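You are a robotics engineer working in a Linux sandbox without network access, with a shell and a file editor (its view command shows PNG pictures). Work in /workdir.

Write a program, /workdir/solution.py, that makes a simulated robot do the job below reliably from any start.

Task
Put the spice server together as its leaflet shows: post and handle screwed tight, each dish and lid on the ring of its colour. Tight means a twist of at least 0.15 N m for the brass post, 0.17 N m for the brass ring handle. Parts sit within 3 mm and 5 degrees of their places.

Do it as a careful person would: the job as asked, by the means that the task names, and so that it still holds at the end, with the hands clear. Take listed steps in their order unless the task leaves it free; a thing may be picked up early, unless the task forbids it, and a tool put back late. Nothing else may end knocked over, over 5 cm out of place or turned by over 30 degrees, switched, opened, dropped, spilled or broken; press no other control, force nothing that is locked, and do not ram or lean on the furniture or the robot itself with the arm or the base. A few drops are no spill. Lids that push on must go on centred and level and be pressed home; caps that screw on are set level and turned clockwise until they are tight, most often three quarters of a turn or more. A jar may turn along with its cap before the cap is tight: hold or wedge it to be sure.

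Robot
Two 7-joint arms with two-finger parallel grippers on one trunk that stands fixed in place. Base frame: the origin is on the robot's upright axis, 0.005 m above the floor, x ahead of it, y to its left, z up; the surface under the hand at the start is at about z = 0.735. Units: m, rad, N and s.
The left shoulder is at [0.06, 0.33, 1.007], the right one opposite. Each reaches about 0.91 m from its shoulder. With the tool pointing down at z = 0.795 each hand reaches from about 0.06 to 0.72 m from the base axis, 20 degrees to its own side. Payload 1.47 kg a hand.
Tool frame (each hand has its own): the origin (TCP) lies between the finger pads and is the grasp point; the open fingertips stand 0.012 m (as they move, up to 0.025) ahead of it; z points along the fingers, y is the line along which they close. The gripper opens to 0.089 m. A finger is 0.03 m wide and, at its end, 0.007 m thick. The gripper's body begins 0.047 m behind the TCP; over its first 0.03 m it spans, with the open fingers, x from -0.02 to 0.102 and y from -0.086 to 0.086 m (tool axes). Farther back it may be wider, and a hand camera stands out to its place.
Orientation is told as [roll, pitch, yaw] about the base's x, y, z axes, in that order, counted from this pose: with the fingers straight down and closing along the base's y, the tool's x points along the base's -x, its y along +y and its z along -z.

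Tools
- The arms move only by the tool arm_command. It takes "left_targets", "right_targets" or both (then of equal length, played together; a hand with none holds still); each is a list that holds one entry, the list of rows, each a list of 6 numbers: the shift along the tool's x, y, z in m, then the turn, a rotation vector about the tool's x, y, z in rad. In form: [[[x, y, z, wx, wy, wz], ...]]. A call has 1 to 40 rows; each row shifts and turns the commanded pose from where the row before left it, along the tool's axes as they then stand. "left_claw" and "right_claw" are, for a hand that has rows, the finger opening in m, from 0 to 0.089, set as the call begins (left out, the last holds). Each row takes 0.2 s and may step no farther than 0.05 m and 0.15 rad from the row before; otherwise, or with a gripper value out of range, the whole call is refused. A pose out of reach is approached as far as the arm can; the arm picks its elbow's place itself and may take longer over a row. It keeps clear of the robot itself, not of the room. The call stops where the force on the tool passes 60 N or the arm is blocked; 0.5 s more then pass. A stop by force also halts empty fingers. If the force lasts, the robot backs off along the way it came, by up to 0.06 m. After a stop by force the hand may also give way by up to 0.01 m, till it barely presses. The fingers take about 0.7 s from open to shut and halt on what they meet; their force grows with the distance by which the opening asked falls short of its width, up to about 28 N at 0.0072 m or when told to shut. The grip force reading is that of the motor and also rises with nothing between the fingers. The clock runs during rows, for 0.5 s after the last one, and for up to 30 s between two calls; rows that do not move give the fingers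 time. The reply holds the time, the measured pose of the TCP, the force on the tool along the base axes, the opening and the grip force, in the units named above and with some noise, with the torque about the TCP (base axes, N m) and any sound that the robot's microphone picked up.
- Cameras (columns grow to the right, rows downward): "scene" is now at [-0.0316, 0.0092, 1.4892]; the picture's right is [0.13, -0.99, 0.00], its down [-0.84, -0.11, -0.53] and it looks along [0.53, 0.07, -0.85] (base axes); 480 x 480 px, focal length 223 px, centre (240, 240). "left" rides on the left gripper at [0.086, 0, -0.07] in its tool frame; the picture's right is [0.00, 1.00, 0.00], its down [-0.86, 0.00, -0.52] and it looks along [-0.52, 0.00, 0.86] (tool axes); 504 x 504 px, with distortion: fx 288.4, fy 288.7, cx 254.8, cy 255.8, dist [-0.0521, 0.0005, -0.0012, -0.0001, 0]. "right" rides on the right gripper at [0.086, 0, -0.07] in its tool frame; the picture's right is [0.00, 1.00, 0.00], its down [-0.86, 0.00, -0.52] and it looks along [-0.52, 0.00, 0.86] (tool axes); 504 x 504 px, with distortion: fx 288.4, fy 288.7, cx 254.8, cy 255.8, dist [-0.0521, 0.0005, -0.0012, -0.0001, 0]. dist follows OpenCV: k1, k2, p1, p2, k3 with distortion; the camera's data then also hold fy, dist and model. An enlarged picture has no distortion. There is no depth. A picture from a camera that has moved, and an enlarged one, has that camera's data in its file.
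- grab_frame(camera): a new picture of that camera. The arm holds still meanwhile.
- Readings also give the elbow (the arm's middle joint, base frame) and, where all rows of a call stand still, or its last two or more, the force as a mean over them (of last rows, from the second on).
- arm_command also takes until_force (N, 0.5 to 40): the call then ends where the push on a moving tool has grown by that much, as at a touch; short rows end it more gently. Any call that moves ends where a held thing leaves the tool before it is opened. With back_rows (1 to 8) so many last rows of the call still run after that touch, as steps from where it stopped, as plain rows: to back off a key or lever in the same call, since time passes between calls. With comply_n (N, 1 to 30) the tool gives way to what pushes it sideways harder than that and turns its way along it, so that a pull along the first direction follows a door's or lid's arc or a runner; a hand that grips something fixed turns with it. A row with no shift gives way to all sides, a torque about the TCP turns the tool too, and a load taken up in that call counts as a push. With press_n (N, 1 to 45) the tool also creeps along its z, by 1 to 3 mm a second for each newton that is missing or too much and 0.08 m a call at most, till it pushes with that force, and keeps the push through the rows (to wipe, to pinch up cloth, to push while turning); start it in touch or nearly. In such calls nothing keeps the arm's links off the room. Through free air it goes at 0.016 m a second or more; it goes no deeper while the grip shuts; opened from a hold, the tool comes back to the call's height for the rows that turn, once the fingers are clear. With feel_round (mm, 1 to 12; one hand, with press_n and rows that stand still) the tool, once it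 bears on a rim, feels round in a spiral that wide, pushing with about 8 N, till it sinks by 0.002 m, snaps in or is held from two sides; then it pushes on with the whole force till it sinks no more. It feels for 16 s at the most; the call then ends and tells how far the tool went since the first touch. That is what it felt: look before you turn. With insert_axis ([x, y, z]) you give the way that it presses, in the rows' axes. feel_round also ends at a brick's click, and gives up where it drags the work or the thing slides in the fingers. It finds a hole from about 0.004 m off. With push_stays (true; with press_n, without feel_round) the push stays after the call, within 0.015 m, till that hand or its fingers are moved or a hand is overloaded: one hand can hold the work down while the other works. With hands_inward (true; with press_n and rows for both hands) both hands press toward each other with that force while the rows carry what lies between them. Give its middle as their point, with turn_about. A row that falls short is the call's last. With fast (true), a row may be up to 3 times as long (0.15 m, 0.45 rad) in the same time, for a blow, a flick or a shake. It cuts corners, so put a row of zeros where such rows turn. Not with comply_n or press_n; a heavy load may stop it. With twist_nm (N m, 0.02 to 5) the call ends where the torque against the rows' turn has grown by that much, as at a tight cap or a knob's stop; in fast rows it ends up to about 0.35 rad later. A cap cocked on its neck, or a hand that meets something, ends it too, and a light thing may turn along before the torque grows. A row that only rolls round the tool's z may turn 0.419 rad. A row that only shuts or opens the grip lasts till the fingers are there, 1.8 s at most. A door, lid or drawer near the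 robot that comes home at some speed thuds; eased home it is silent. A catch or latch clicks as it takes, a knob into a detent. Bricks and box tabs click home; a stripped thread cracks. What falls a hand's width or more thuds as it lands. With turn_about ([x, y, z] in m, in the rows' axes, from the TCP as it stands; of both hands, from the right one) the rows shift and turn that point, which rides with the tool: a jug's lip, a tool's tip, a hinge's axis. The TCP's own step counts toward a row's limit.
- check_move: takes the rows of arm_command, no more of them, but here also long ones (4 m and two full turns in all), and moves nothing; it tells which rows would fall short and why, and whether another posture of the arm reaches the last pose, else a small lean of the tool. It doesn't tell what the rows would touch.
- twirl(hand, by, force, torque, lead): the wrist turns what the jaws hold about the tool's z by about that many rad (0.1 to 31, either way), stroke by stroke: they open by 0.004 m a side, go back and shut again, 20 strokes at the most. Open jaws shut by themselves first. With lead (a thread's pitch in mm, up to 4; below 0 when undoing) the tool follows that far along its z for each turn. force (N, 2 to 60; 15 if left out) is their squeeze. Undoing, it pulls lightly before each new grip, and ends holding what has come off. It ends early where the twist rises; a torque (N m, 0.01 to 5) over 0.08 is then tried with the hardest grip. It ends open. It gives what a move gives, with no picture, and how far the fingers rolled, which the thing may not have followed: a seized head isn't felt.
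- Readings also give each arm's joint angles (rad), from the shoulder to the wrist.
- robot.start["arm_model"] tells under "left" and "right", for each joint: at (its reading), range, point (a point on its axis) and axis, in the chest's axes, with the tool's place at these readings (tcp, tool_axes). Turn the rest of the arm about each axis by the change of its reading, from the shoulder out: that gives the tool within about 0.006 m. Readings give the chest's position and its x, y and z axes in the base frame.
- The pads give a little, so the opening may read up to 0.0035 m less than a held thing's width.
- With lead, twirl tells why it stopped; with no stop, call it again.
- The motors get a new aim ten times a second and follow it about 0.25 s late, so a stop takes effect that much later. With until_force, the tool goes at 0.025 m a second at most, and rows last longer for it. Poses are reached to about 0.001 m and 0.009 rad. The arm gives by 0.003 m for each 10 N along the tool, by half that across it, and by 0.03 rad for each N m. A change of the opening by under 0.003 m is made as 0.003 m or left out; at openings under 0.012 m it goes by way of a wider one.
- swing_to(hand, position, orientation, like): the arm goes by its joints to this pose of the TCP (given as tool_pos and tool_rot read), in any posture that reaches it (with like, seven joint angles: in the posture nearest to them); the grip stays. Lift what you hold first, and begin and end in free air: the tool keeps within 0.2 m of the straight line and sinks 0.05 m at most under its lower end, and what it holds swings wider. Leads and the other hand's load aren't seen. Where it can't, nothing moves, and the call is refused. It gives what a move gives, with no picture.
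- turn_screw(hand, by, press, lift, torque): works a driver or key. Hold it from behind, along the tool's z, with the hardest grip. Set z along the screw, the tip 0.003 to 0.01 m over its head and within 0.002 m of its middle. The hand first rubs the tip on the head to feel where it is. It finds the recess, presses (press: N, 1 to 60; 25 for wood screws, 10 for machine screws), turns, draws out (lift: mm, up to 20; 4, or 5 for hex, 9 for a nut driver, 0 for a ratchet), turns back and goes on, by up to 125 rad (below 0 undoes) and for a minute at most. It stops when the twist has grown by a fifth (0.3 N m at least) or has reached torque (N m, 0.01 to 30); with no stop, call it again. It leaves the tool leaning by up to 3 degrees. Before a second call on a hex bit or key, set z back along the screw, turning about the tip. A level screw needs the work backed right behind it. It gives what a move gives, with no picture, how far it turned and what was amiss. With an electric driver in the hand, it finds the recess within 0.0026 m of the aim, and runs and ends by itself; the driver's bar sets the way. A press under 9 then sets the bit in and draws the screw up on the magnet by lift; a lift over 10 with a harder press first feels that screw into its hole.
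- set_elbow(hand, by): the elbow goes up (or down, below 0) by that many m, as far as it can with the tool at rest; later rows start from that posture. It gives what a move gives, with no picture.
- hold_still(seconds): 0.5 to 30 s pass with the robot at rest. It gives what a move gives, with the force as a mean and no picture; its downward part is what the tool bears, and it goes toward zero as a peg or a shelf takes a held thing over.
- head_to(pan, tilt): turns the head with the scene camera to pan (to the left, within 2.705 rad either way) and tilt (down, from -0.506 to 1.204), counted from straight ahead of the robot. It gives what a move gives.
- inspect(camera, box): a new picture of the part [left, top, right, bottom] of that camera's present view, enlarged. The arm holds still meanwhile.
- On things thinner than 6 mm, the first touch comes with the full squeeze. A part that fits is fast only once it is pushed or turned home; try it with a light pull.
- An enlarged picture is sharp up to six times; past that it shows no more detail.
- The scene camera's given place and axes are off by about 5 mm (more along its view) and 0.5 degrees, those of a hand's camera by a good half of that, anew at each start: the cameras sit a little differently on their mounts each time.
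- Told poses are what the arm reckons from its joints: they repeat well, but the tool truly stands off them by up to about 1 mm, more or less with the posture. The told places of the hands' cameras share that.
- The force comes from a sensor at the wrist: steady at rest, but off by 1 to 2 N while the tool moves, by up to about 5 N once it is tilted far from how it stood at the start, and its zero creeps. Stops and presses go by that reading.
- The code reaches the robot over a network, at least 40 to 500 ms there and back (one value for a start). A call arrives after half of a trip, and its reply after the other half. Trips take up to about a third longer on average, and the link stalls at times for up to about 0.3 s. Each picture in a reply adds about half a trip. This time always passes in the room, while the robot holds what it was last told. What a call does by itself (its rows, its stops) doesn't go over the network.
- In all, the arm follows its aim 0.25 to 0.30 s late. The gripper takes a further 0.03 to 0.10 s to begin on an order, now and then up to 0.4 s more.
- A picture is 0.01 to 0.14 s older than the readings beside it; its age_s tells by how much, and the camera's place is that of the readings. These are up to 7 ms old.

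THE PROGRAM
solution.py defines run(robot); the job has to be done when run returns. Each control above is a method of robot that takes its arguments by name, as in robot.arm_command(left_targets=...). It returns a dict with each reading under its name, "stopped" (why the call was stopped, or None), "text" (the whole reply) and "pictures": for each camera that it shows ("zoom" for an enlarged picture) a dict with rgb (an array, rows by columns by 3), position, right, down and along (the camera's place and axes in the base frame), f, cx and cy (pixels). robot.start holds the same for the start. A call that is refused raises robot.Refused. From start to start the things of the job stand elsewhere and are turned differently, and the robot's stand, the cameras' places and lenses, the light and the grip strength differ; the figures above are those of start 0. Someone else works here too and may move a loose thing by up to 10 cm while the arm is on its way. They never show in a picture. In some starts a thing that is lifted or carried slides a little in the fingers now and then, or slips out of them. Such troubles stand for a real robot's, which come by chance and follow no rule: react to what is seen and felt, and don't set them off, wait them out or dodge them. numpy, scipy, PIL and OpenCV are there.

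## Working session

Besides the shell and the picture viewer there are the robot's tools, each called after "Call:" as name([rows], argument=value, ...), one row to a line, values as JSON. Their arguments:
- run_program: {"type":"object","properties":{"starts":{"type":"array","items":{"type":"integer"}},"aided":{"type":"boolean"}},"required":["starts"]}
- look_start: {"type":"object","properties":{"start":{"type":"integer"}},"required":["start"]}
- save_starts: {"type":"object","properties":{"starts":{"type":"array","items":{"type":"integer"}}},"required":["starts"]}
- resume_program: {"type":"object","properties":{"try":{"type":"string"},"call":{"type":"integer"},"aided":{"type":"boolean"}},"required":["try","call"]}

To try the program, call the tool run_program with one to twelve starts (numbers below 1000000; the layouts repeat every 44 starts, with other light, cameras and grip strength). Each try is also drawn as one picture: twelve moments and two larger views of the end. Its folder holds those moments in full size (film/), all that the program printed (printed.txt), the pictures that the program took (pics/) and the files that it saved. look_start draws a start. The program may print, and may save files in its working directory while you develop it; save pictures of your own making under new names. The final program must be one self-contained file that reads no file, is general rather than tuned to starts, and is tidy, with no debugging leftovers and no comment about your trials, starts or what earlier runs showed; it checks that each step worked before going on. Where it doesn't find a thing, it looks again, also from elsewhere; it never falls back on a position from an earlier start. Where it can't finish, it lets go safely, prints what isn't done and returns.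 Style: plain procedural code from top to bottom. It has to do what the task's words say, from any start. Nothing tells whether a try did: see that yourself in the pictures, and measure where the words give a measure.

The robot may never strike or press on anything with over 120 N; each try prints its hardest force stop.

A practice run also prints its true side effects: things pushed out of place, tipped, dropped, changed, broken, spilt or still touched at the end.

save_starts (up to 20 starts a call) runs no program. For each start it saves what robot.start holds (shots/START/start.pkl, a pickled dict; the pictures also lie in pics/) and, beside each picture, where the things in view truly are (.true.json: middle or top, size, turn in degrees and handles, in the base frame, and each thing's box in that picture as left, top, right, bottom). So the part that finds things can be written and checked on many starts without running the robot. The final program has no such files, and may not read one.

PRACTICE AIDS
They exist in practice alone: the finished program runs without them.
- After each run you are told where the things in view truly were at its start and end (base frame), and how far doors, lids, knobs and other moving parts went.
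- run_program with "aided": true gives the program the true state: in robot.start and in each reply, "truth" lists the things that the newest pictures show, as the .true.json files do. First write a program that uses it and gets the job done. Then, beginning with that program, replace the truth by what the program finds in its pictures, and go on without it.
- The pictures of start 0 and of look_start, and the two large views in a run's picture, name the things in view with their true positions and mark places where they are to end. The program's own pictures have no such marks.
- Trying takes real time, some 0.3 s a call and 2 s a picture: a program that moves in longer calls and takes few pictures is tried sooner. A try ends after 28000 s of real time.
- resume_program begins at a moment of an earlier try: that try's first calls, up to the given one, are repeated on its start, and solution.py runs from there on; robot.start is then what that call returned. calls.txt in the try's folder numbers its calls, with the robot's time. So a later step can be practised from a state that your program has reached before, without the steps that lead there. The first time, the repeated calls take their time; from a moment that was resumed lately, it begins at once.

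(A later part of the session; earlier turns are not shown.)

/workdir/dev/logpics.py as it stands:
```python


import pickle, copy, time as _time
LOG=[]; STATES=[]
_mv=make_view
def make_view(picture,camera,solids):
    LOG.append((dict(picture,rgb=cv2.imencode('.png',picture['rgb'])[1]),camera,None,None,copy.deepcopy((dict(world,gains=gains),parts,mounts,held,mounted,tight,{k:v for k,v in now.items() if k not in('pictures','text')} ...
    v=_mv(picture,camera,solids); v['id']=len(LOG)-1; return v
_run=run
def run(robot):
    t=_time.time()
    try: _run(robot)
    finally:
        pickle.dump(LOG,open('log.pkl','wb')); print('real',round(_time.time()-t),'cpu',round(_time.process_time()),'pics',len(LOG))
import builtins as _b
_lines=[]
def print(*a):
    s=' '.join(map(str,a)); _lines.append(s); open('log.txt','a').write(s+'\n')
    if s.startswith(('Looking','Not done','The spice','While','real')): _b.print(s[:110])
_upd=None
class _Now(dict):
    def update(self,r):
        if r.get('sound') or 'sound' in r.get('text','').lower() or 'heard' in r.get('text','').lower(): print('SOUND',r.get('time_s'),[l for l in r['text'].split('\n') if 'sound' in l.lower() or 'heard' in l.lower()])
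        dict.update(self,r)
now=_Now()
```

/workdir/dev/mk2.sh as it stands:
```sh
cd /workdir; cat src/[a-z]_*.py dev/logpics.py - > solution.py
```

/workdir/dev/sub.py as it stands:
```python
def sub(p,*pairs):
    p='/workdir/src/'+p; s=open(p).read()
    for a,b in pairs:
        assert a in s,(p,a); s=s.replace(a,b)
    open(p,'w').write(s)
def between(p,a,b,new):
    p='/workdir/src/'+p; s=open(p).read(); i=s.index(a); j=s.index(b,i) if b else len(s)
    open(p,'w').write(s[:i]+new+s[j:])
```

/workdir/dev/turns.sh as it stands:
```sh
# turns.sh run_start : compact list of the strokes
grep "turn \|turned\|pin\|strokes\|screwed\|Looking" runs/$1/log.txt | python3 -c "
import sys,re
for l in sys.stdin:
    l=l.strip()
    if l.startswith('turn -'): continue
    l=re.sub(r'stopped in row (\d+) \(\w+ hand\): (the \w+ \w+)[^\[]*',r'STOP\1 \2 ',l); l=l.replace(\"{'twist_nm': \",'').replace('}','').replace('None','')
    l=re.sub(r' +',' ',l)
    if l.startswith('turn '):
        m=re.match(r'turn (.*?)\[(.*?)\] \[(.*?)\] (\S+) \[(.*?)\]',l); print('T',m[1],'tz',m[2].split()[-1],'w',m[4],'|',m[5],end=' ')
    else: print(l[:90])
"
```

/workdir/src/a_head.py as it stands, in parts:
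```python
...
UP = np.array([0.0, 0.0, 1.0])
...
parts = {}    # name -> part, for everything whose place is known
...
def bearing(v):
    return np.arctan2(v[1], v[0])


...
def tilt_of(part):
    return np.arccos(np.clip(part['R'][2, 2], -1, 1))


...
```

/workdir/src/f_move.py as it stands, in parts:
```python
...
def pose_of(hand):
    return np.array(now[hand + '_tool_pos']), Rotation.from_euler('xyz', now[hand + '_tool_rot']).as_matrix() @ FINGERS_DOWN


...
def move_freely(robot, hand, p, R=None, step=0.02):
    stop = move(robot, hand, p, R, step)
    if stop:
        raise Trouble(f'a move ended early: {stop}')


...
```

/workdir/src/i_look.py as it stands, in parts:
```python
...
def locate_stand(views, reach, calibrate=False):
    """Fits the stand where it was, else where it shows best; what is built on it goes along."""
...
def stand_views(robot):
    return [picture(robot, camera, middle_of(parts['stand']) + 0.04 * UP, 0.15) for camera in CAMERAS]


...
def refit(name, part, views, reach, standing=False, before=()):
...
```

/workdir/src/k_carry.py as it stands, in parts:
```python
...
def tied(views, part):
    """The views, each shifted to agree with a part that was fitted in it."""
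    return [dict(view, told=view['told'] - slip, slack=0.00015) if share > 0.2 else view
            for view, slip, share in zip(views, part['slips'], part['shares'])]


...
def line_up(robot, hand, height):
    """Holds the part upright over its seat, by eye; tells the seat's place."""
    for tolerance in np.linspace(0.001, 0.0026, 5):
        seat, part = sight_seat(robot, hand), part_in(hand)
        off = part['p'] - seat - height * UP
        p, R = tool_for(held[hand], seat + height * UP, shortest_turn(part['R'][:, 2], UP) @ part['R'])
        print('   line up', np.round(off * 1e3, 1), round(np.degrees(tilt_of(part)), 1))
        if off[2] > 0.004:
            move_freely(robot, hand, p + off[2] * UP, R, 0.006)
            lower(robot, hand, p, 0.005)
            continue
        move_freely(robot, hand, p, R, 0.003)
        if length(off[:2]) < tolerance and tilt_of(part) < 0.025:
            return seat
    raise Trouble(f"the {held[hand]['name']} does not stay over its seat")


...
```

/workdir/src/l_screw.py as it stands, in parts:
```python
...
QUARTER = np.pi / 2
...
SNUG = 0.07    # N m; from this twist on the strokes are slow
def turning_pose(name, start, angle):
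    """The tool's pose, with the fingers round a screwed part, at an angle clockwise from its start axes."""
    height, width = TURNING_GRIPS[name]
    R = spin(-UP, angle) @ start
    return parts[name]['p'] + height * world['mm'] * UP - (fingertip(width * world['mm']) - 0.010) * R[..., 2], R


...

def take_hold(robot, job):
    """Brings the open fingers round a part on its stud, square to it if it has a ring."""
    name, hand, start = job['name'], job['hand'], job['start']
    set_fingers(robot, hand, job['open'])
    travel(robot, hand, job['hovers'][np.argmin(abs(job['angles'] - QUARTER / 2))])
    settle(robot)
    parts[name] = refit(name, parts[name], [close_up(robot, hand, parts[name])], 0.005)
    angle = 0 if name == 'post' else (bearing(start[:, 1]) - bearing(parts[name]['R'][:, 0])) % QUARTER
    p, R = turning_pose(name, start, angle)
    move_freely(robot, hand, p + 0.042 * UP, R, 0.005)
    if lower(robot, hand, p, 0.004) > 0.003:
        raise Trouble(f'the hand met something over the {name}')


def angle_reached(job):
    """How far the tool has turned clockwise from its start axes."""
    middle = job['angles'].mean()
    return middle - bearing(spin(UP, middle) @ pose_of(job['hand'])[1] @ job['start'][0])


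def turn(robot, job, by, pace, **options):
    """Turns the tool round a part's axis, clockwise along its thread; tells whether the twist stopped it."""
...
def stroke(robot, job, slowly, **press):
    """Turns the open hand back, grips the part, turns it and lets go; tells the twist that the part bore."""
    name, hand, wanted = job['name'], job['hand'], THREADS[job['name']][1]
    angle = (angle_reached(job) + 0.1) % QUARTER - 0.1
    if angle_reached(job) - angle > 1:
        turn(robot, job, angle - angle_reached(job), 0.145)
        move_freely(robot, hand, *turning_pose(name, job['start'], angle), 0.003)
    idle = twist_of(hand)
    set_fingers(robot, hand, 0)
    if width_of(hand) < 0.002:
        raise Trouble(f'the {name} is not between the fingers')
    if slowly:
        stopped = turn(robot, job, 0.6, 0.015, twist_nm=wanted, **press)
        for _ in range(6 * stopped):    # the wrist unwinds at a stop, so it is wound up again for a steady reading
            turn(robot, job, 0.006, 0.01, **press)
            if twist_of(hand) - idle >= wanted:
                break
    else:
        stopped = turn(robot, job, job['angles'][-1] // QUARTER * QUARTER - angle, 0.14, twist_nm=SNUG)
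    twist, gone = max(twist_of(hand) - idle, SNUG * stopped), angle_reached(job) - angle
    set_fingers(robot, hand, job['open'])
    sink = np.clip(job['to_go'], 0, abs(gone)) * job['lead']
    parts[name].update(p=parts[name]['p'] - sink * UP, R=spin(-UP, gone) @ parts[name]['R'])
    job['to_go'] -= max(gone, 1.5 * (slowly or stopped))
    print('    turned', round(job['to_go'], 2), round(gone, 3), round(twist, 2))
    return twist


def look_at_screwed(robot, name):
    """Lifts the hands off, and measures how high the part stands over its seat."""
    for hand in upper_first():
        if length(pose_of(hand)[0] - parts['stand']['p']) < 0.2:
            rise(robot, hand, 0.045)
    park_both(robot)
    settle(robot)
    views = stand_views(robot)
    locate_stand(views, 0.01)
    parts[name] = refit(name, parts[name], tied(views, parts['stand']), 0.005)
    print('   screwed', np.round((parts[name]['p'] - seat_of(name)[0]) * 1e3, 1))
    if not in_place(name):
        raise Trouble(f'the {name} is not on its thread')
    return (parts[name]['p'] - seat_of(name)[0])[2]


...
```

```bash
cd /workdir && python3 - <<'E'
exec(open('dev/sub.py').read())
sub('k_carry.py',
("""    for tolerance in np.linspace(0.001, 0.0026, 5):""","""    for most_off, most_tilt in np.linspace((0.001, 0.025), (0.0026, 0.06), 5):"""),
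("""< tolerance and tilt_of(part) < 0.025:""","""< most_off and tilt_of(part) < most_tilt:"""))
sub('l_screw.py',
("""def take_hold(robot, job):
    \"\"\"Brings the open fingers round a part on its stud, square to it if it has a ring.\"\"\"
    name, hand, start = job['name'], job['hand'], job['start']
""","""def grip_angle(job):
    \"\"\"The least angle at which the pads lie flat on the part; if that leaves no stroke, on the ring's edges.\"\"\"
    angle = bearing(job['start'][:, 1]) - bearing(parts[job['name']]['R'][:, 1])
    angle %= np.pi if job['name'] == 'handle' else np.pi / 6
    return angle - QUARTER * (angle > job['angles'][-1] - 0.6)


def take_hold(robot, job):
    \"\"\"Brings the open fingers round a part on its stud.\"\"\"
    name, hand = job['name'], job['hand']
"""),
("job['angles'] - QUARTER / 2","job['angles'] - QUARTER"),
("""    angle = 0 if name == 'post' else (bearing(start[:, 1]) - bearing(parts[name]['R'][:, 0])) % QUARTER
    p, R = turning_pose(name, start, angle)
""","""    p, R = turning_pose(name, job['start'], grip_angle(job))
"""),
("""    angle = (angle_reached(job) + 0.1) % QUARTER - 0.1
    if angle_reached(job) - angle > 1:
        turn(robot, job, angle - angle_reached(job), 0.145)
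        move_freely(robot, hand, *turning_pose(name, job['start'], angle), 0.003)
""","""    angle = grip_angle(job)
    if abs(angle - angle_reached(job)) > 0.3:
        turn(robot, job, angle - angle_reached(job), 0.145)
    move_freely(robot, hand, *turning_pose(name, job['start'], angle), 0.003)
"""),
("""        stopped = turn(robot, job, job['angles'][-1] // QUARTER * QUARTER - angle, 0.14, twist_nm=SNUG)
""","""        move_freely(robot, hand, pose_of(hand)[0] - 0.001 * UP)    # a light push, lest the stand be lifted
        stopped = turn(robot, job, job['angles'][-1] - angle, 0.14, twist_nm=SNUG)
"""),
("""    views = stand_views(robot)
    locate_stand(views, 0.01)
    parts[name] = refit(name, parts[name], tied(""","""    views, axes = stand_views(robot), parts[name]['R']
    locate_stand(views, 0.01)
    parts[name] = refit(name, dict(parts[name], R=axes), tied("""))
E
sh dev/mk2.sh < dev/x_short.py; cat dev/x_short.py; python3 -c "import solution"
```

```text
def undone(): return [n for n in ORDER[:2] if n not in tight]
```

Call:
run_program(starts=[234,257,223,249])

```text
start 234: the program ran to its end; ended at 787 s after 391 calls; force stops 0; side effects: none; picture: runs/032_start234/film.png
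truly, at the start (base frame, m): round cedar stand middle [0.584, 0.093, 0.779], turned 16.0 degrees; blue salt dish middle [0.464, 0.301, 0.778], turned -78.0 degrees; small blue cone lid middle [0.633, -0.124, 0.789], turned -116.0 degrees; green cumin dish middle [0.584, 0.259, 0.778], turned -141.0 degrees; small green cone lid middle [0.515, -0.13, 0.789], turned -83.0 degrees; yellow paprika dish middle [0.341, 0.249, 0.778], turned -170.0 degrees; small yellow cone lid middle [0.406, -0.041, 0.789], turned -39.0 degrees; brass post middle [0.614, 0.362, 0.762], turned 71.0 degrees; brass ring handle middle [0.396, 0.167, 0.77], turned -140.0 degrees; crank knob middle [0.693, -0.415, 0.767], turned -82.0 degrees; red napkin middle [0.795, -0.225, 0.774], its own corners [[0.829, -0.127, 0.751], [0.768, -0.198, 0.75], [0.797, -0.338, 0.75], [0.843, -0.178, 0.75]], 17% lying open; mill drawer middle [0.708, -0.509, 0.766], turned -82.0 degrees; hopper cover middle [0.796, -0.396, 0.758], turned -82.0 degrees; grey wooden board middle [0.487, 0.063, 0.755], turned -83.0 degrees; grinding ring middle [0.829, -0.492, 0.758], turned -82.0 degrees; spindle sleeve middle [0.891, -0.388, 0.77], turned -82.0 degrees
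truly, at the end (base frame, m): round cedar stand middle [0.584, 0.095, 0.779], turned 15.0 degrees; blue salt dish middle [0.465, 0.301, 0.778], turned -78.0 degrees; small blue cone lid middle [0.633, -0.124, 0.789], turned -116.0 degrees; green cumin dish middle [0.585, 0.259, 0.778], turned -141.0 degrees; small green cone lid middle [0.516, -0.129, 0.789], turned -83.0 degrees; yellow paprika dish middle [0.341, 0.249, 0.778], turned -170.0 degrees; small yellow cone lid middle [0.407, -0.041, 0.789], turned -39.0 degrees; brass post middle [0.584, 0.095, 0.839], turned -6.0 degrees; brass ring handle middle [0.584, 0.095, 0.91], turned 121.0 degrees
Looking again: a swing ended early: stopped (left hand): the held thing left the tool; the commanded pose is n
The spice server is put together.
real 1160 cpu 388 pics 130

start 257: the program ran to its end; ended at 684 s after 323 calls; force stops 0; side effects: none; picture: runs/032_start257/film.png
truly, at the start (base frame, m): round cedar stand middle [0.659, 0.116, 0.759], turned -163.0 degrees; blue salt dish middle [0.704, 0.424, 0.758], turned -18.0 degrees; small blue cone lid middle [0.811, -0.076, 0.756], turned 75.0 degrees; green cumin dish middle [0.522, 0.235, 0.758], turned 100.0 degrees; small green cone lid middle [0.658, -0.072, 0.769], turned 43.0 degrees; yellow paprika dish middle [0.45, 0.354, 0.758], turned 47.0 degrees; small yellow cone lid middle [0.568, -0.121, 0.763], turned -49.0 degrees; brass post middle [0.447, 0.261, 0.755], turned -88.0 degrees; brass ring handle middle [0.518, 0.02, 0.751], turned 110.0 degrees; grey wooden board middle [0.589, 0.152, 0.736], turned -76.0 degrees
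truly, at the end (base frame, m): round cedar stand middle [0.656, 0.117, 0.759], turned -167.0 degrees; blue salt dish middle [0.705, 0.424, 0.758], turned -18.0 degrees; small blue cone lid middle [0.811, -0.076, 0.756], turned 75.0 degrees; green cumin dish middle [0.523, 0.236, 0.758], turned 100.0 degrees; small green cone lid middle [0.659, -0.071, 0.769], turned 43.0 degrees; yellow paprika dish middle [0.45, 0.354, 0.758], turned 47.0 degrees; small yellow cone lid middle [0.569, -0.122, 0.762], turned -49.0 degrees; brass post middle [0.656, 0.117, 0.817], turned -37.0 degrees; brass ring handle middle [0.656, 0.117, 0.885], turned 109.0 degrees
The spice server is put together.
real 784 cpu 68 pics 102

start 223: the program ran to its end; ended at 719 s after 418 calls; force stops 0; side effects: none; picture: runs/032_start223/film.png
truly, at the start (base frame, m): round cedar stand middle [0.7, 0.056, 0.769], turned -98.0 degrees; blue salt dish middle [0.539, 0.05, 0.768], turned -10.0 degrees; small blue cone lid middle [0.769, -0.144, 0.778], turned -172.0 degrees; green cumin dish middle [0.709, 0.306, 0.768], turned -76.0 degrees; small green cone lid middle [0.646, -0.11, 0.778], turned -3.0 degrees; yellow paprika dish middle [0.554, 0.276, 0.768], turned 108.0 degrees; small yellow cone lid middle [0.485, -0.129, 0.778], turned 142.0 degrees; brass post middle [0.637, 0.207, 0.765], turned 129.0 degrees; brass ring handle middle [0.501, 0.158, 0.761], turned -78.0 degrees; crank knob middle [0.724, -0.431, 0.758], turned -98.0 degrees; red napkin middle [0.873, -0.274, 0.765], its own corners [[0.932, -0.189, 0.742], [0.854, -0.242, 0.741], [0.845, -0.385, 0.741], [0.932, -0.242, 0.741]], 17% lying open; mill drawer middle [0.713, -0.525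, 0.758], turned -98.0 degrees; hopper cover middle [0.829, -0.44, 0.75], turned -98.0 degrees; grey wooden board middle [0.653, 0.063, 0.747], turned -98.0 degrees
truly, at the end (base frame, m): round cedar stand middle [0.697, 0.058, 0.769], turned -109.0 degrees; blue salt dish middle [0.539, 0.051, 0.768], turned -10.0 degrees; small blue cone lid middle [0.77, -0.143, 0.778], turned -172.0 degrees; green cumin dish middle [0.709, 0.306, 0.768], turned -76.0 degrees; small green cone lid middle [0.646, -0.11, 0.778], turned -3.0 degrees; yellow paprika dish middle [0.555, 0.277, 0.768], turned 108.0 degrees; small yellow cone lid middle [0.486, -0.129, 0.778], turned 142.0 degrees; brass post middle [0.697, 0.058, 0.824], turned 139.0 degrees; brass ring handle middle [0.697, 0.058, 0.89], turned 155.0 degrees
The spice server is put together.
real 863 cpu 60 pics 99

start 249: the program ran to its end; ended at 698 s after 377 calls; force stops 0; side effects: none; picture: runs/032_start249/film.png
truly, at the start (base frame, m): round cedar stand middle [0.46, 0.174, 0.762], turned -174.0 degrees; blue salt dish middle [0.304, 0.332, 0.761], turned 33.0 degrees; small blue cone lid middle [0.55, -0.06, 0.76], turned -122.0 degrees; green cumin dish middle [0.532, 0.366, 0.761], turned -113.0 degrees; small green cone lid middle [0.444, -0.039, 0.772], turned 72.0 degrees; yellow paprika dish middle [0.571, 0.465, 0.748], turned -87.0 degrees; small yellow cone lid middle [0.311, -0.033, 0.772], turned 145.0 degrees; brass post middle [0.304, 0.459, 0.746], turned 90.0 degrees; brass ring handle middle [0.243, 0.095, 0.74], turned 4.0 degrees; grey wooden board middle [0.414, 0.192, 0.738], turned -85.0 degrees; spice server leaflet middle [0.782, 0.264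, 0.865], turned -79.0 degrees; crank knob middle [0.584, -0.283, 0.748], turned -86.0 degrees
truly, at the end (base frame, m): round cedar stand middle [0.46, 0.173, 0.762], turned -174.0 degrees; blue salt dish middle [0.304, 0.333, 0.761], turned 34.0 degrees; small blue cone lid middle [0.55, -0.06, 0.76], turned -122.0 degrees; green cumin dish middle [0.532, 0.366, 0.761], turned -113.0 degrees; small green cone lid middle [0.445, -0.038, 0.772], turned 72.0 degrees; yellow paprika dish middle [0.571, 0.465, 0.748], turned -87.0 degrees; small yellow cone lid middle [0.312, -0.033, 0.772], turned 145.0 degrees; brass post middle [0.46, 0.173, 0.823], turned -3.0 degrees; brass ring handle middle [0.46, 0.173, 0.895], turned -42.0 degrees; grey wooden board middle [0.414, 0.192, 0.738], turned -85.0 degrees
Looking again: a move ended early: stopped in row 5 (left hand): the held thing left the tool; the commanded p
The spice server is put together.
real 806 cpu 127 pics 122
```

```bash
cd /workdir && sh dev/mk2.sh </dev/null; for s in 234 257 223 249; do echo == $s; sh dev/turns.sh 032_start$s | grep -v "^T [0-9.]* 0.07  tz\|^pin" | sed -e 's/| [0-9. ]*//g; s/T 0.01 {  //g; s/the torque grew//' | cut -c1-190; done; grep -c closer runs/032_start234/log.txt; grep "^survey\|Looking" runs/032_start234/log.txt | cut -c1-120
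```

```text
== 234
strokes left 4.9 0.0 22.48038563746066
screwed [-0. 0. 1.6]
T 4.72 0.07 STOP18   tz -0.06 w 0.0252 turned 1.3 2.31 0.07
T 0.6 0.22 STOP23   tz -0.09 w 0.0252 tz -0.01 w 0.0252 tz 0.2 w 0.0252 tz 0.18 w 0.0252 tz 0.27 w 0.0252 turned -0.2 0.319 0.26
screwed [-0.1 -0. 0.2]
Looking again: a swing ended early: stopped (left hand): the held thing left the tool; the
strokes left 4.9 0.0 28.665902088882554
screwed [-0.2 -0.3 0.9]
T 3.14 0.07 STOP7   tz -0.07 w 0.006 turned -0.81 0.816 0.07
T 0.6 0.25 STOP28   tz 0.12 w 0.006 tz 0.26 w 0.006 tz 0.26 w 0.006 tz 0.47 w 0.0065 turned -2.31 0.378 0.45
screwed [-0.5 -0.2 0. ]
== 257
strokes left 4.9 0.0 21.204324839216675
screwed [-0.1 0. 1.5]
T 4.72 0.07 STOP16   tz -0.11 w 0.0245 turned 0.29 1.998 0.07
T 0.6 0.22 STOP24   tz -0.09 w 0.0245 tz -0.04 w 0.0245 tz 0.15 w 0.0245 tz 0.25 w 0.0245 turned -1.21 0.333 0.28
screwed [-0.1 -0. 0.2]
strokes left 4.9 0.0 22.66059258665358
screwed [ 0. -0.1 1.3]
T 3.13 0.07 STOP12   tz -0.12 w 0.0056 turned -0.18 1.413 0.07
T 0.6 0.25 STOP19   tz -0.04 w 0.006 tz -0.02 w 0.006 tz 0.16 w 0.006 tz 0.4 w 0.006 turned -1.68 0.263 0.44
screwed [-0.1 -0.2 0.1]
== 223
strokes left 2.3 0.45000000000000034 30.676457613884228
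screwed [-0. -0.1 1.5]
T 2.1 0.07 STOP7   tz -0.03 w 0.0232 turned -0.05 0.762 0.07
T 0.6 0.22 STOP11   tz 0. w 0.0232 tz -0.03 w 0.0232 tz 0.15 w 0.0232 tz 0.3 w 0.0232 turned -1.55 0.141 0.28
screwed [-0.1 -0.2 0.1]
strokes left 2.3 0.45000000000000034 20.56601982398863
screwed [ 0.2 -0.3 1.4]
T 1.56 0.07 STOP5   tz -0.01 w 0.0056 turned -2.88 0.369 0.07
T 0.6 0.25 STOP7   tz 0.09 w 0.0056 tz 0.25 w 0.0056 tz 0.23 w 0.0056 tz 0.39 w 0.0056 turned -4.38 0.087 0.38
screwed [ 0.2 -0.3 -0.1]
== 249
Looking again: a move ended early: STOP5 the held thing 
strokes left 4.9 0.0 45.323856497502405
T 4.71 0.07 STOP20   tz -0.08 w 0.0256 turned 23.73 2.611 0.07
screwed [-0. -0. 0.2]
T 0.6 0.22 STOP17   tz -0.04 w 0.0256 tz -0.05 w 0.0256 tz 0.16 w 0.0256 tz 0.25 w 0.0256 turned 22.23 0.225 0.25
screwed [-0. -0.1 0.1]
strokes left 4.9 0.0 23.17992725287004
screwed [-0.2 0. 1.2]
T 3.13 0.07 STOP9   tz -0.07 w 0.0061 turned -0.46 0.932 0.07
T 0.6 0.25 STOP17   tz 0.1 w 0.0061 tz 0.24 w 0.0061 tz 0.25 w 0.0065 tz 0.46 w 0.0065 turned -1.96 0.234 0.45
screwed [-0.1 0. -0.1]
24
survey 198.9 ss:0.00 bd:0.54 bl:0.52 gd:0.55 gl:0.56 yd:0.56 yl:0.59 hh:0.64 pp:0.45
survey 453.6 ss:0.00 bd:0.49 bl:0.57 gd:0.50 gl:0.54 yd:0.56 yl:0.62 hh:0.61 pp:[-0.1  0.   0.2]0.1
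Looking again: a swing ended early: stopped (left hand): the held thing left the tool; the commanded pose is now the mea
survey 498.6 ss:0.00 bd:0.48 bl:0.56 gd:0.51 gl:0.54 yd:0.57 yl:0.63 hh:0.70 pp:[-0.1  0.   0.2]0.1
survey 785.2 ss:0.00 bd:0.48 bl:0.56 gd:0.50 gl:0.54 yd:0.59 yl:0.64 pp:[-0.2 -0.1  0. ]0.0 hh:[-0.5 -0.2  0. ]0.6
```

Call:
run_program(starts=[266,268,270,272,274,277,280,283,285,286,287])

```text
start 266: the program ran to its end; ended at 1055 s after 635 calls; force stops 0; side effects: none; picture: runs/033_start266/film.png
truly, at the start (base frame, m): round cedar stand middle [0.519, 0.092, 0.762], turned -80.0 degrees; blue salt dish middle [0.446, 0.287, 0.761], turned -80.0 degrees; small blue cone lid middle [0.645, -0.098, 0.772], turned -44.0 degrees; green cumin dish middle [0.59, 0.262, 0.761], turned -31.0 degrees; small green cone lid middle [0.348, 0.15, 0.772], turned 78.0 degrees; yellow paprika dish middle [0.576, 0.356, 0.761], turned 150.0 degrees; small yellow cone lid middle [0.443, -0.164, 0.772], turned 78.0 degrees; brass post middle [0.357, 0.274, 0.758], turned 54.0 degrees; brass ring handle middle [0.368, -0.048, 0.753], turned -60.0 degrees; grey wooden board middle [0.476, 0.085, 0.739], turned -80.0 degrees; crank knob middle [0.7, -0.343, 0.751], turned -79.0 degrees; red napkin middle [0.789, -0.147, 0.758], its own corners [[0.817, -0.047, 0.735], [0.761, -0.122, 0.734], [0.799, -0.26, 0.734], [0.834, -0.097, 0.734]], 17% lying open
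truly, at the end (base frame, m): round cedar stand middle [0.522, 0.097, 0.762], turned -83.0 degrees; blue salt dish middle [0.547, 0.155, 0.781], turned -139.0 degrees; small blue cone lid middle [0.547, 0.154, 0.817], turned 136.0 degrees; green cumin dish middle [0.459, 0.089, 0.781], turned -57.0 degrees; small green cone lid middle [0.459, 0.089, 0.817], turned 93.0 degrees; yellow paprika dish middle [0.56, 0.047, 0.781], turned -162.0 degrees; small yellow cone lid middle [0.56, 0.047, 0.817], turned 122.0 degrees; brass post middle [0.522, 0.097, 0.821], turned -160.0 degrees; brass ring handle middle [0.522, 0.097, 0.89], turned 121.0 degrees
The spice server is put together.
real 1677 cpu 224 pics 228

start 268: the program ran to its end; ended at 1071 s after 675 calls; force stops 0; side effects: none; picture: runs/033_start268/film.png
truly, at the start (base frame, m): round cedar stand middle [0.567, -0.009, 0.765], turned -178.0 degrees; blue salt dish middle [0.511, 0.266, 0.764], turned 75.0 degrees; small blue cone lid middle [0.573, -0.182, 0.775], turned 147.0 degrees; green cumin dish middle [0.605, 0.185, 0.764], turned -172.0 degrees; small green cone lid middle [0.456, -0.165, 0.775], turned -101.0 degrees; yellow paprika dish middle [0.382, 0.186, 0.764], turned 40.0 degrees; small yellow cone lid middle [0.321, -0.126, 0.775], turned -56.0 degrees; brass post middle [0.323, 0.009, 0.754], turned -135.0 degrees; brass ring handle middle [0.37, -0.052, 0.756], turned 70.0 degrees; grey wooden board middle [0.488, 0.023, 0.742], turned -101.0 degrees; crank knob middle [0.559, -0.481, 0.754], turned -99.0 degrees; red napkin middle [0.71, -0.326, 0.761], its own corners [[0.77, -0.242, 0.738], [0.692, -0.294, 0.737], [0.68, -0.436, 0.737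], [0.769, -0.295, 0.737]], 17% lying open; hopper cover middle [0.663, -0.491, 0.746], turned -99.0 degrees; mill drawer middle [0.547, -0.575, 0.752], turned -99.0 degrees; spice server leaflet middle [0.841, 0.024, 0.869], turned -100.0 degrees
truly, at the end (base frame, m): round cedar stand middle [0.57, -0.011, 0.765], turned 178.0 degrees; blue salt dish middle [0.626, -0.045, 0.784], turned 116.0 degrees; small blue cone lid middle [0.625, -0.045, 0.822], turned -167.0 degrees; green cumin dish middle [0.572, 0.055, 0.784], turned 158.0 degrees; small green cone lid middle [0.571, 0.054, 0.822], turned -87.0 degrees; yellow paprika dish middle [0.513, -0.041, 0.784], turned -49.0 degrees; small yellow cone lid middle [0.513, -0.041, 0.822], turned 19.0 degrees; brass post middle [0.57, -0.011, 0.826], turned 29.0 degrees; brass ring handle middle [0.57, -0.011, 0.898], turned 173.0 degrees
The spice server is put together.
real 1726 cpu 200 pics 246

start 270: the program ran to its end; ended at 1121 s after 710 calls; force stops 0; side effects: none; picture: runs/033_start270/film.png
truly, at the start (base frame, m): round cedar stand middle [0.449, 0.07, 0.775], turned -87.0 degrees; blue salt dish middle [0.376, 0.295, 0.774], turned 90.0 degrees; small blue cone lid middle [0.499, -0.081, 0.785], turned 171.0 degrees; green cumin dish middle [0.499, 0.336, 0.768], turned -98.0 degrees; small green cone lid middle [0.451, -0.196, 0.779], turned 23.0 degrees; yellow paprika dish middle [0.278, 0.295, 0.774], turned -84.0 degrees; small yellow cone lid middle [0.546, -0.191, 0.779], turned 138.0 degrees; brass post middle [0.295, 0.221, 0.772], turned -15.0 degrees; brass ring handle middle [0.42, -0.111, 0.766], turned -22.0 degrees; grey wooden board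 middle [0.403, 0.068, 0.752], turned -87.0 degrees; crank knob middle [0.561, -0.42, 0.764], turned -88.0 degrees; red napkin middle [0.681, -0.24, 0.771], its own corners [[0.724, -0.145, 0.748], [0.657, -0.211, 0.747], [0.672, -0.353, 0.747], [0.733, -0.197, 0.747]], 17% lying open; hopper cover middle [0.666, -0.41, 0.756], turned -88.0 degrees; mill drawer middle [0.567, -0.514, 0.764], turned -88.0 degrees
truly, at the end (base frame, m): round cedar stand middle [0.444, 0.069, 0.775], turned -95.0 degrees; blue salt dish middle [0.48, 0.121, 0.794], turned 91.0 degrees; small blue cone lid middle [0.48, 0.121, 0.83], turned 126.0 degrees; green cumin dish middle [0.381, 0.074, 0.794], turned 137.0 degrees; small green cone lid middle [0.38, 0.074, 0.83], turned 151.0 degrees; yellow paprika dish middle [0.471, 0.012, 0.794], turned -114.0 degrees; small yellow cone lid middle [0.471, 0.012, 0.83], turned -73.0 degrees; brass post middle [0.444, 0.069, 0.834], turned -14.0 degrees; brass ring handle middle [0.444, 0.069, 0.903], turned 0.0 degrees; grey wooden board middle [0.403, 0.068, 0.752], turned -87.0 degrees
Looking again: the green dish does not go into its seat.
The spice server is put together.
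real 1753 cpu 227 pics 270

start 272: the program ran to its end; ended at 974 s after 641 calls; force stops 0; side effects: none; picture: runs/033_start272/film.png
truly, at the start (base frame, m): round cedar stand middle [0.573, 0.088, 0.761], turned 70.0 degrees; blue salt dish middle [0.507, 0.331, 0.76], turned 13.0 degrees; small blue cone lid middle [0.664, -0.097, 0.77], turned -143.0 degrees; green cumin dish middle [0.594, 0.341, 0.76], turned 74.0 degrees; small green cone lid middle [0.532, -0.092, 0.77], turned -20.0 degrees; yellow paprika dish middle [0.415, 0.298, 0.76], turned -91.0 degrees; small yellow cone lid middle [0.435, -0.094, 0.77], turned -91.0 degrees; brass post middle [0.387, 0.204, 0.757], turned 119.0 degrees; brass ring handle middle [0.381, 0.1, 0.752], turned -82.0 degrees; grey wooden board middle [0.506, 0.106, 0.738], turned -91.0 degrees; crank knob middle [0.645, -0.332, 0.749], turned -87.0 degrees; red napkin middle [0.763, -0.151, 0.756], its own corners [[0.806, -0.057, 0.733], [0.739, -0.123, 0.732], [0.755, -0.265, 0.732], [0.815, -0.109, 0.732]], 17% lying open; mill drawer middle [0.651, -0.427, 0.748], turned -87.0 degrees; hopper cover middle [0.749, -0.322, 0.741], turned -87.0 degrees
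truly, at the end (base frame, m): round cedar stand middle [0.572, 0.088, 0.761], turned 66.0 degrees; blue salt dish middle [0.522, 0.052, 0.779], turned -92.0 degrees; small blue cone lid middle [0.523, 0.053, 0.814], turned -85.0 degrees; green cumin dish middle [0.628, 0.064, 0.779], turned 105.0 degrees; small green cone lid middle [0.629, 0.064, 0.814], turned -6.0 degrees; yellow paprika dish middle [0.565, 0.149, 0.779], turned -76.0 degrees; small yellow cone lid middle [0.565, 0.149, 0.814], turned -61.0 degrees; brass post middle [0.572, 0.088, 0.818], turned -96.0 degrees; brass ring handle middle [0.572, 0.088, 0.885], turned 58.0 degrees
The spice server is put together.
real 1508 cpu 168 pics 231

start 274: the program ran to its end; ended at 1539 s after 803 calls; force stops 0; side effects: none; picture: runs/033_start274/film.png
truly, at the start (base frame, m): round cedar stand middle [0.599, 0.015, 0.76], turned -85.0 degrees; blue salt dish middle [0.547, 0.195, 0.759], turned -85.0 degrees; small blue cone lid middle [0.699, -0.147, 0.769], turned -86.0 degrees; green cumin dish middle [0.705, 0.29, 0.747], turned 111.0 degrees; small green cone lid middle [0.595, -0.174, 0.769], turned -58.0 degrees; yellow paprika dish middle [0.404, 0.192, 0.759], turned -119.0 degrees; small yellow cone lid middle [0.463, -0.171, 0.769], turned -79.0 degrees; brass post middle [0.464, 0.063, 0.756], turned 115.0 degrees; brass ring handle middle [0.632, 0.151, 0.752], turned -59.0 degrees; grey wooden board middle [0.557, 0.012, 0.738], turned -85.0 degrees
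truly, at the end (base frame, m): round cedar stand middle [0.6, 0.02, 0.76], turned -96.0 degrees; blue salt dish middle [0.636, 0.068, 0.777], turned 23.0 degrees; small blue cone lid middle [0.636, 0.069, 0.812], turned -40.0 degrees; green cumin dish middle [0.541, 0.027, 0.777], turned 66.0 degrees; small green cone lid middle [0.541, 0.027, 0.812], turned -44.0 degrees; yellow paprika dish middle [0.624, -0.035, 0.777], turned -137.0 degrees; small yellow cone lid middle [0.623, -0.034, 0.812], turned -50.0 degrees; brass post middle [0.6, 0.02, 0.815], turned -77.0 degrees; brass ring handle middle [0.6, 0.02, 0.88], turned 79.0 degrees
The spice server is put together.
real 2158 cpu 382 pics 297

start 277: the program ran to its end; ended at 1047 s after 647 calls; force stops 0; side effects: none; picture: runs/033_start277/film.png
truly, at the start (base frame, m): round cedar stand middle [0.5, 0.209, 0.773], turned -155.0 degrees; blue salt dish middle [0.302, 0.295, 0.772], turned -82.0 degrees; small blue cone lid middle [0.632, 0.042, 0.784], turned 20.0 degrees; green cumin dish middle [0.574, 0.436, 0.772], turned -42.0 degrees; small green cone lid middle [0.612, -0.078, 0.778], turned 21.0 degrees; yellow paprika dish middle [0.327, 0.389, 0.772], turned -100.0 degrees; small yellow cone lid middle [0.423, -0.023, 0.784], turned -168.0 degrees; brass post middle [0.351, -0.06, 0.77], turned -85.0 degrees; brass ring handle middle [0.346, 0.044, 0.764], turned 160.0 degrees; grey wooden board middle [0.463, 0.168, 0.75], turned -79.0 degrees
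truly, at the end (base frame, m): round cedar stand middle [0.496, 0.208, 0.773], turned -169.0 degrees; blue salt dish middle [0.558, 0.186, 0.793], turned -97.0 degrees; small blue cone lid middle [0.559, 0.186, 0.831], turned 36.0 degrees; green cumin dish middle [0.484, 0.273, 0.793], turned -72.0 degrees; small green cone lid middle [0.484, 0.273, 0.831], turned 67.0 degrees; yellow paprika dish middle [0.446, 0.165, 0.793], turned 170.0 degrees; small yellow cone lid middle [0.446, 0.164, 0.831], turned 178.0 degrees; brass post middle [0.496, 0.208, 0.835], turned -162.0 degrees; brass ring handle middle [0.496, 0.208, 0.907], turned 1.0 degrees; grey wooden board middle [0.463, 0.168, 0.75], turned -79.0 degrees
The spice server is put together.
real 1709 cpu 249 pics 231

start 280: the program ran to its end; ended at 1127 s after 727 calls; force stops 0; side effects: none; picture: runs/033_start280/film.png
truly, at the start (base frame, m): round cedar stand middle [0.604, 0.139, 0.761], turned 88.0 degrees; blue salt dish middle [0.467, 0.355, 0.76], turned -170.0 degrees; small blue cone lid middle [0.655, -0.043, 0.772], turned -95.0 degrees; green cumin dish middle [0.626, 0.303, 0.76], turned 81.0 degrees; small green cone lid middle [0.547, -0.065, 0.772], turned -74.0 degrees; yellow paprika dish middle [0.458, 0.24, 0.76], turned -97.0 degrees; small yellow cone lid middle [0.755, -0.099, 0.76], turned -92.0 degrees; brass post middle [0.456, -0.018, 0.757], turned 66.0 degrees; brass ring handle middle [0.738, 0.077, 0.746], turned -77.0 degrees; crank knob middle [0.671, -0.365, 0.749], turned -94.0 degrees; red napkin middle [0.811, -0.2, 0.756], its own corners [[0.865, -0.111, 0.733], [0.79, -0.169, 0.732], [0.789, -0.312, 0.732], [0.868, -0.164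, 0.732]], 17% lying open; grey wooden board middle [0.574, 0.143, 0.737], turned -95.0 degrees; hopper cover middle [0.777, -0.368, 0.741], turned -94.0 degrees; mill drawer middle [0.666, -0.46, 0.749], turned -94.0 degrees; grinding ring middle [0.789, -0.469, 0.74], turned -94.0 degrees; spindle sleeve middle [0.871, -0.38, 0.75], turned -94.0 degrees
truly, at the end (base frame, m): round cedar stand middle [0.61, 0.141, 0.761], turned 82.0 degrees; blue salt dish middle [0.568, 0.087, 0.781], turned 84.0 degrees; small blue cone lid middle [0.567, 0.087, 0.82], turned -96.0 degrees; green cumin dish middle [0.677, 0.13, 0.781], turned 80.0 degrees; small green cone lid middle [0.677, 0.13, 0.82], turned -44.0 degrees; yellow paprika dish middle [0.585, 0.203, 0.781], turned -111.0 degrees; small yellow cone lid middle [0.585, 0.203, 0.82], turned -94.0 degrees; brass post middle [0.61, 0.141, 0.824], turned 138.0 degrees; brass ring handle middle [0.61, 0.141, 0.899], turned -35.0 degrees
Looking again: a move ended early: stopped in row 5 (left hand): the held thing left the tool; the commanded p
The spice server is put together.
real 1762 cpu 235 pics 272

start 283: the program ran to its end; ended at 1149 s after 625 calls; force stops 0; side effects: none; picture: runs/033_start283/film.png
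truly, at the start (base frame, m): round cedar stand middle [0.592, 0.162, 0.775], turned 102.0 degrees; blue salt dish middle [0.391, 0.053, 0.774], turned -80.0 degrees; small blue cone lid middle [0.694, -0.138, 0.779], turned -46.0 degrees; green cumin dish middle [0.496, 0.312, 0.774], turned 17.0 degrees; small green cone lid middle [0.583, -0.128, 0.785], turned -64.0 degrees; yellow paprika dish middle [0.412, 0.298, 0.774], turned -101.0 degrees; small yellow cone lid middle [0.46, -0.11, 0.785], turned -78.0 degrees; brass post middle [0.571, 0.315, 0.768], turned 38.0 degrees; brass ring handle middle [0.399, -0.109, 0.766], turned 121.0 degrees; grey wooden board middle [0.512, 0.089, 0.751], turned -78.0 degrees
truly, at the end (base frame, m): round cedar stand middle [0.592, 0.163, 0.775], turned 100.0 degrees; blue salt dish middle [0.57, 0.103, 0.794], turned -94.0 degrees; small blue cone lid middle [0.57, 0.103, 0.831], turned 52.0 degrees; green cumin dish middle [0.655, 0.175, 0.794], turned 72.0 degrees; small green cone lid middle [0.656, 0.175, 0.831], turned -108.0 degrees; yellow paprika dish middle [0.551, 0.212, 0.794], turned 4.0 degrees; small yellow cone lid middle [0.551, 0.212, 0.831], turned -62.0 degrees; brass post middle [0.592, 0.163, 0.834], turned 38.0 degrees; brass ring handle middle [0.592, 0.163, 0.905], turned 32.0 degrees
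The spice server is put together.
real 1640 cpu 184 pics 225

start 285: the program ran to its end; ended at 1019 s after 641 calls; force stops 0; side effects: none; picture: runs/033_start285/film.png
truly, at the start (base frame, m): round cedar stand middle [0.559, 0.056, 0.769], turned -94.0 degrees; blue salt dish middle [0.395, 0.292, 0.768], turned 110.0 degrees; small blue cone lid middle [0.663, -0.164, 0.778], turned -135.0 degrees; green cumin dish middle [0.543, 0.234, 0.768], turned -126.0 degrees; small green cone lid middle [0.497, -0.09, 0.778], turned 80.0 degrees; yellow paprika dish middle [0.383, 0.02, 0.768], turned 28.0 degrees; small yellow cone lid middle [0.363, -0.09, 0.778], turned 112.0 degrees; brass post middle [0.349, -0.163, 0.765], turned 18.0 degrees; brass ring handle middle [0.376, 0.19, 0.761], turned 122.0 degrees; crank knob middle [0.615, -0.429, 0.758], turned -95.0 degrees; red napkin middle [0.757, -0.266, 0.765], its own corners [[0.812, -0.178, 0.742], [0.737, -0.235, 0.741], [0.734, -0.377, 0.741], [0.814, -0.231, 0.741]], 17% lying open; grey wooden board middle [0.51, 0.059, 0.747], turned -94.0 degrees; hopper cover middle [0.72, -0.433, 0.75], turned -95.0 degrees; mill drawer middle [0.609, -0.524, 0.759], turned -95.0 degrees
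truly, at the end (base frame, m): round cedar stand middle [0.559, 0.057, 0.769], turned -95.0 degrees; blue salt dish middle [0.594, 0.106, 0.787], turned 170.0 degrees; small blue cone lid middle [0.594, 0.106, 0.821], turned -105.0 degrees; green cumin dish middle [0.5, 0.062, 0.787], turned -155.0 degrees; small green cone lid middle [0.501, 0.061, 0.821], turned 95.0 degrees; yellow paprika dish middle [0.584, 0.003, 0.787], turned -76.0 degrees; small yellow cone lid middle [0.583, 0.003, 0.821], turned 113.0 degrees; brass post middle [0.559, 0.057, 0.825], turned 177.0 degrees; brass ring handle middle [0.559, 0.057, 0.89], turned 98.0 degrees
Looking again: the blue dish is not where it was.
The spice server is put together.
real 1632 cpu 217 pics 242

start 286: the program ran to its end; ended at 1030 s after 620 calls; force stops 0; side effects: none; picture: runs/033_start286/film.png
truly, at the start (base frame, m): round cedar stand middle [0.514, 0.14, 0.776], turned -97.0 degrees; blue salt dish middle [0.351, 0.256, 0.775], turned -61.0 degrees; small blue cone lid middle [0.529, -0.012, 0.786], turned 69.0 degrees; green cumin dish middle [0.634, 0.283, 0.775], turned -120.0 degrees; small green cone lid middle [0.45, -0.098, 0.786], turned 4.0 degrees; yellow paprika dish middle [0.376, 0.395, 0.775], turned 129.0 degrees; small yellow cone lid middle [0.357, 0.002, 0.786], turned 24.0 degrees; brass post middle [0.308, 0.142, 0.768], turned 153.0 degrees; brass ring handle middle [0.488, 0.363, 0.767], turned -3.0 degrees; grey wooden board middle [0.471, 0.145, 0.752], turned -97.0 degrees
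truly, at the end (base frame, m): round cedar stand middle [0.511, 0.14, 0.776], turned -96.0 degrees; blue salt dish middle [0.55, 0.193, 0.796], turned -60.0 degrees; small blue cone lid middle [0.55, 0.192, 0.834], turned 55.0 degrees; green cumin dish middle [0.445, 0.146, 0.796], turned -150.0 degrees; small green cone lid middle [0.445, 0.146, 0.834], turned 95.0 degrees; yellow paprika dish middle [0.537, 0.079, 0.796], turned 84.0 degrees; small yellow cone lid middle [0.536, 0.078, 0.834], turned 39.0 degrees; brass post middle [0.511, 0.14, 0.838], turned -166.0 degrees; brass ring handle middle [0.511, 0.14, 0.911], turned -152.0 degrees; grey wooden board middle [0.471, 0.145, 0.752], turned -97.0 degrees; crank knob middle [0.547, -0.372, 0.765], turned -97.0 degrees
The spice server is put together.
real 1673 cpu 235 pics 228

start 287: the program ran to its end; ended at 1031 s after 622 calls; force stops 0; side effects: none; picture: runs/033_start287/film.png
truly, at the start (base frame, m): round cedar stand middle [0.51, 0.116, 0.769], turned 81.0 degrees; blue salt dish middle [0.451, 0.296, 0.768], turned 80.0 degrees; small blue cone lid middle [0.555, -0.092, 0.778], turned 110.0 degrees; green cumin dish middle [0.585, 0.332, 0.768], turned -97.0 degrees; small green cone lid middle [0.329, 0.042, 0.778], turned 123.0 degrees; yellow paprika dish middle [0.308, 0.217, 0.768], turned -164.0 degrees; small yellow cone lid middle [0.29, -0.056, 0.778], turned -71.0 degrees; brass post middle [0.369, 0.368, 0.762], turned 62.0 degrees; brass ring handle middle [0.306, -0.139, 0.761], turned 160.0 degrees; grey wooden board middle [0.44, 0.102, 0.747], turned -95.0 degrees; crank knob middle [0.54, -0.397, 0.759], turned -95.0 degrees; red napkin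 middle [0.681, -0.233, 0.766], its own corners [[0.735, -0.144, 0.743], [0.66, -0.202, 0.742], [0.658, -0.344, 0.742], [0.738, -0.197, 0.742]], 17% lying open; hopper cover middle [0.645, -0.401, 0.751], turned -95.0 degrees; mill drawer middle [0.535, -0.492, 0.758], turned -95.0 degrees; spice server leaflet middle [0.777, 0.119, 0.874], turned -95.0 degrees; spindle sleeve middle [0.74, -0.413, 0.763], turned -95.0 degrees
truly, at the end (base frame, m): round cedar stand middle [0.509, 0.117, 0.769], turned 80.0 degrees; blue salt dish middle [0.47, 0.071, 0.787], turned 36.0 degrees; small blue cone lid middle [0.471, 0.071, 0.822], turned 124.0 degrees; green cumin dish middle [0.568, 0.105, 0.787], turned 142.0 degrees; small green cone lid middle [0.567, 0.105, 0.822], turned 154.0 degrees; yellow paprika dish middle [0.488, 0.173, 0.787], turned -88.0 degrees; small yellow cone lid middle [0.488, 0.173, 0.822], turned -57.0 degrees; brass post middle [0.509, 0.117, 0.825], turned -84.0 degrees; brass ring handle middle [0.509, 0.117, 0.891], turned 85.0 degrees; grey wooden board middle [0.44, 0.103, 0.747], turned -95.0 degrees; crank knob middle [0.54, -0.397, 0.759], turned -95.0 degrees
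The spice server is put together.
real 1664 cpu 215 pics 225
```

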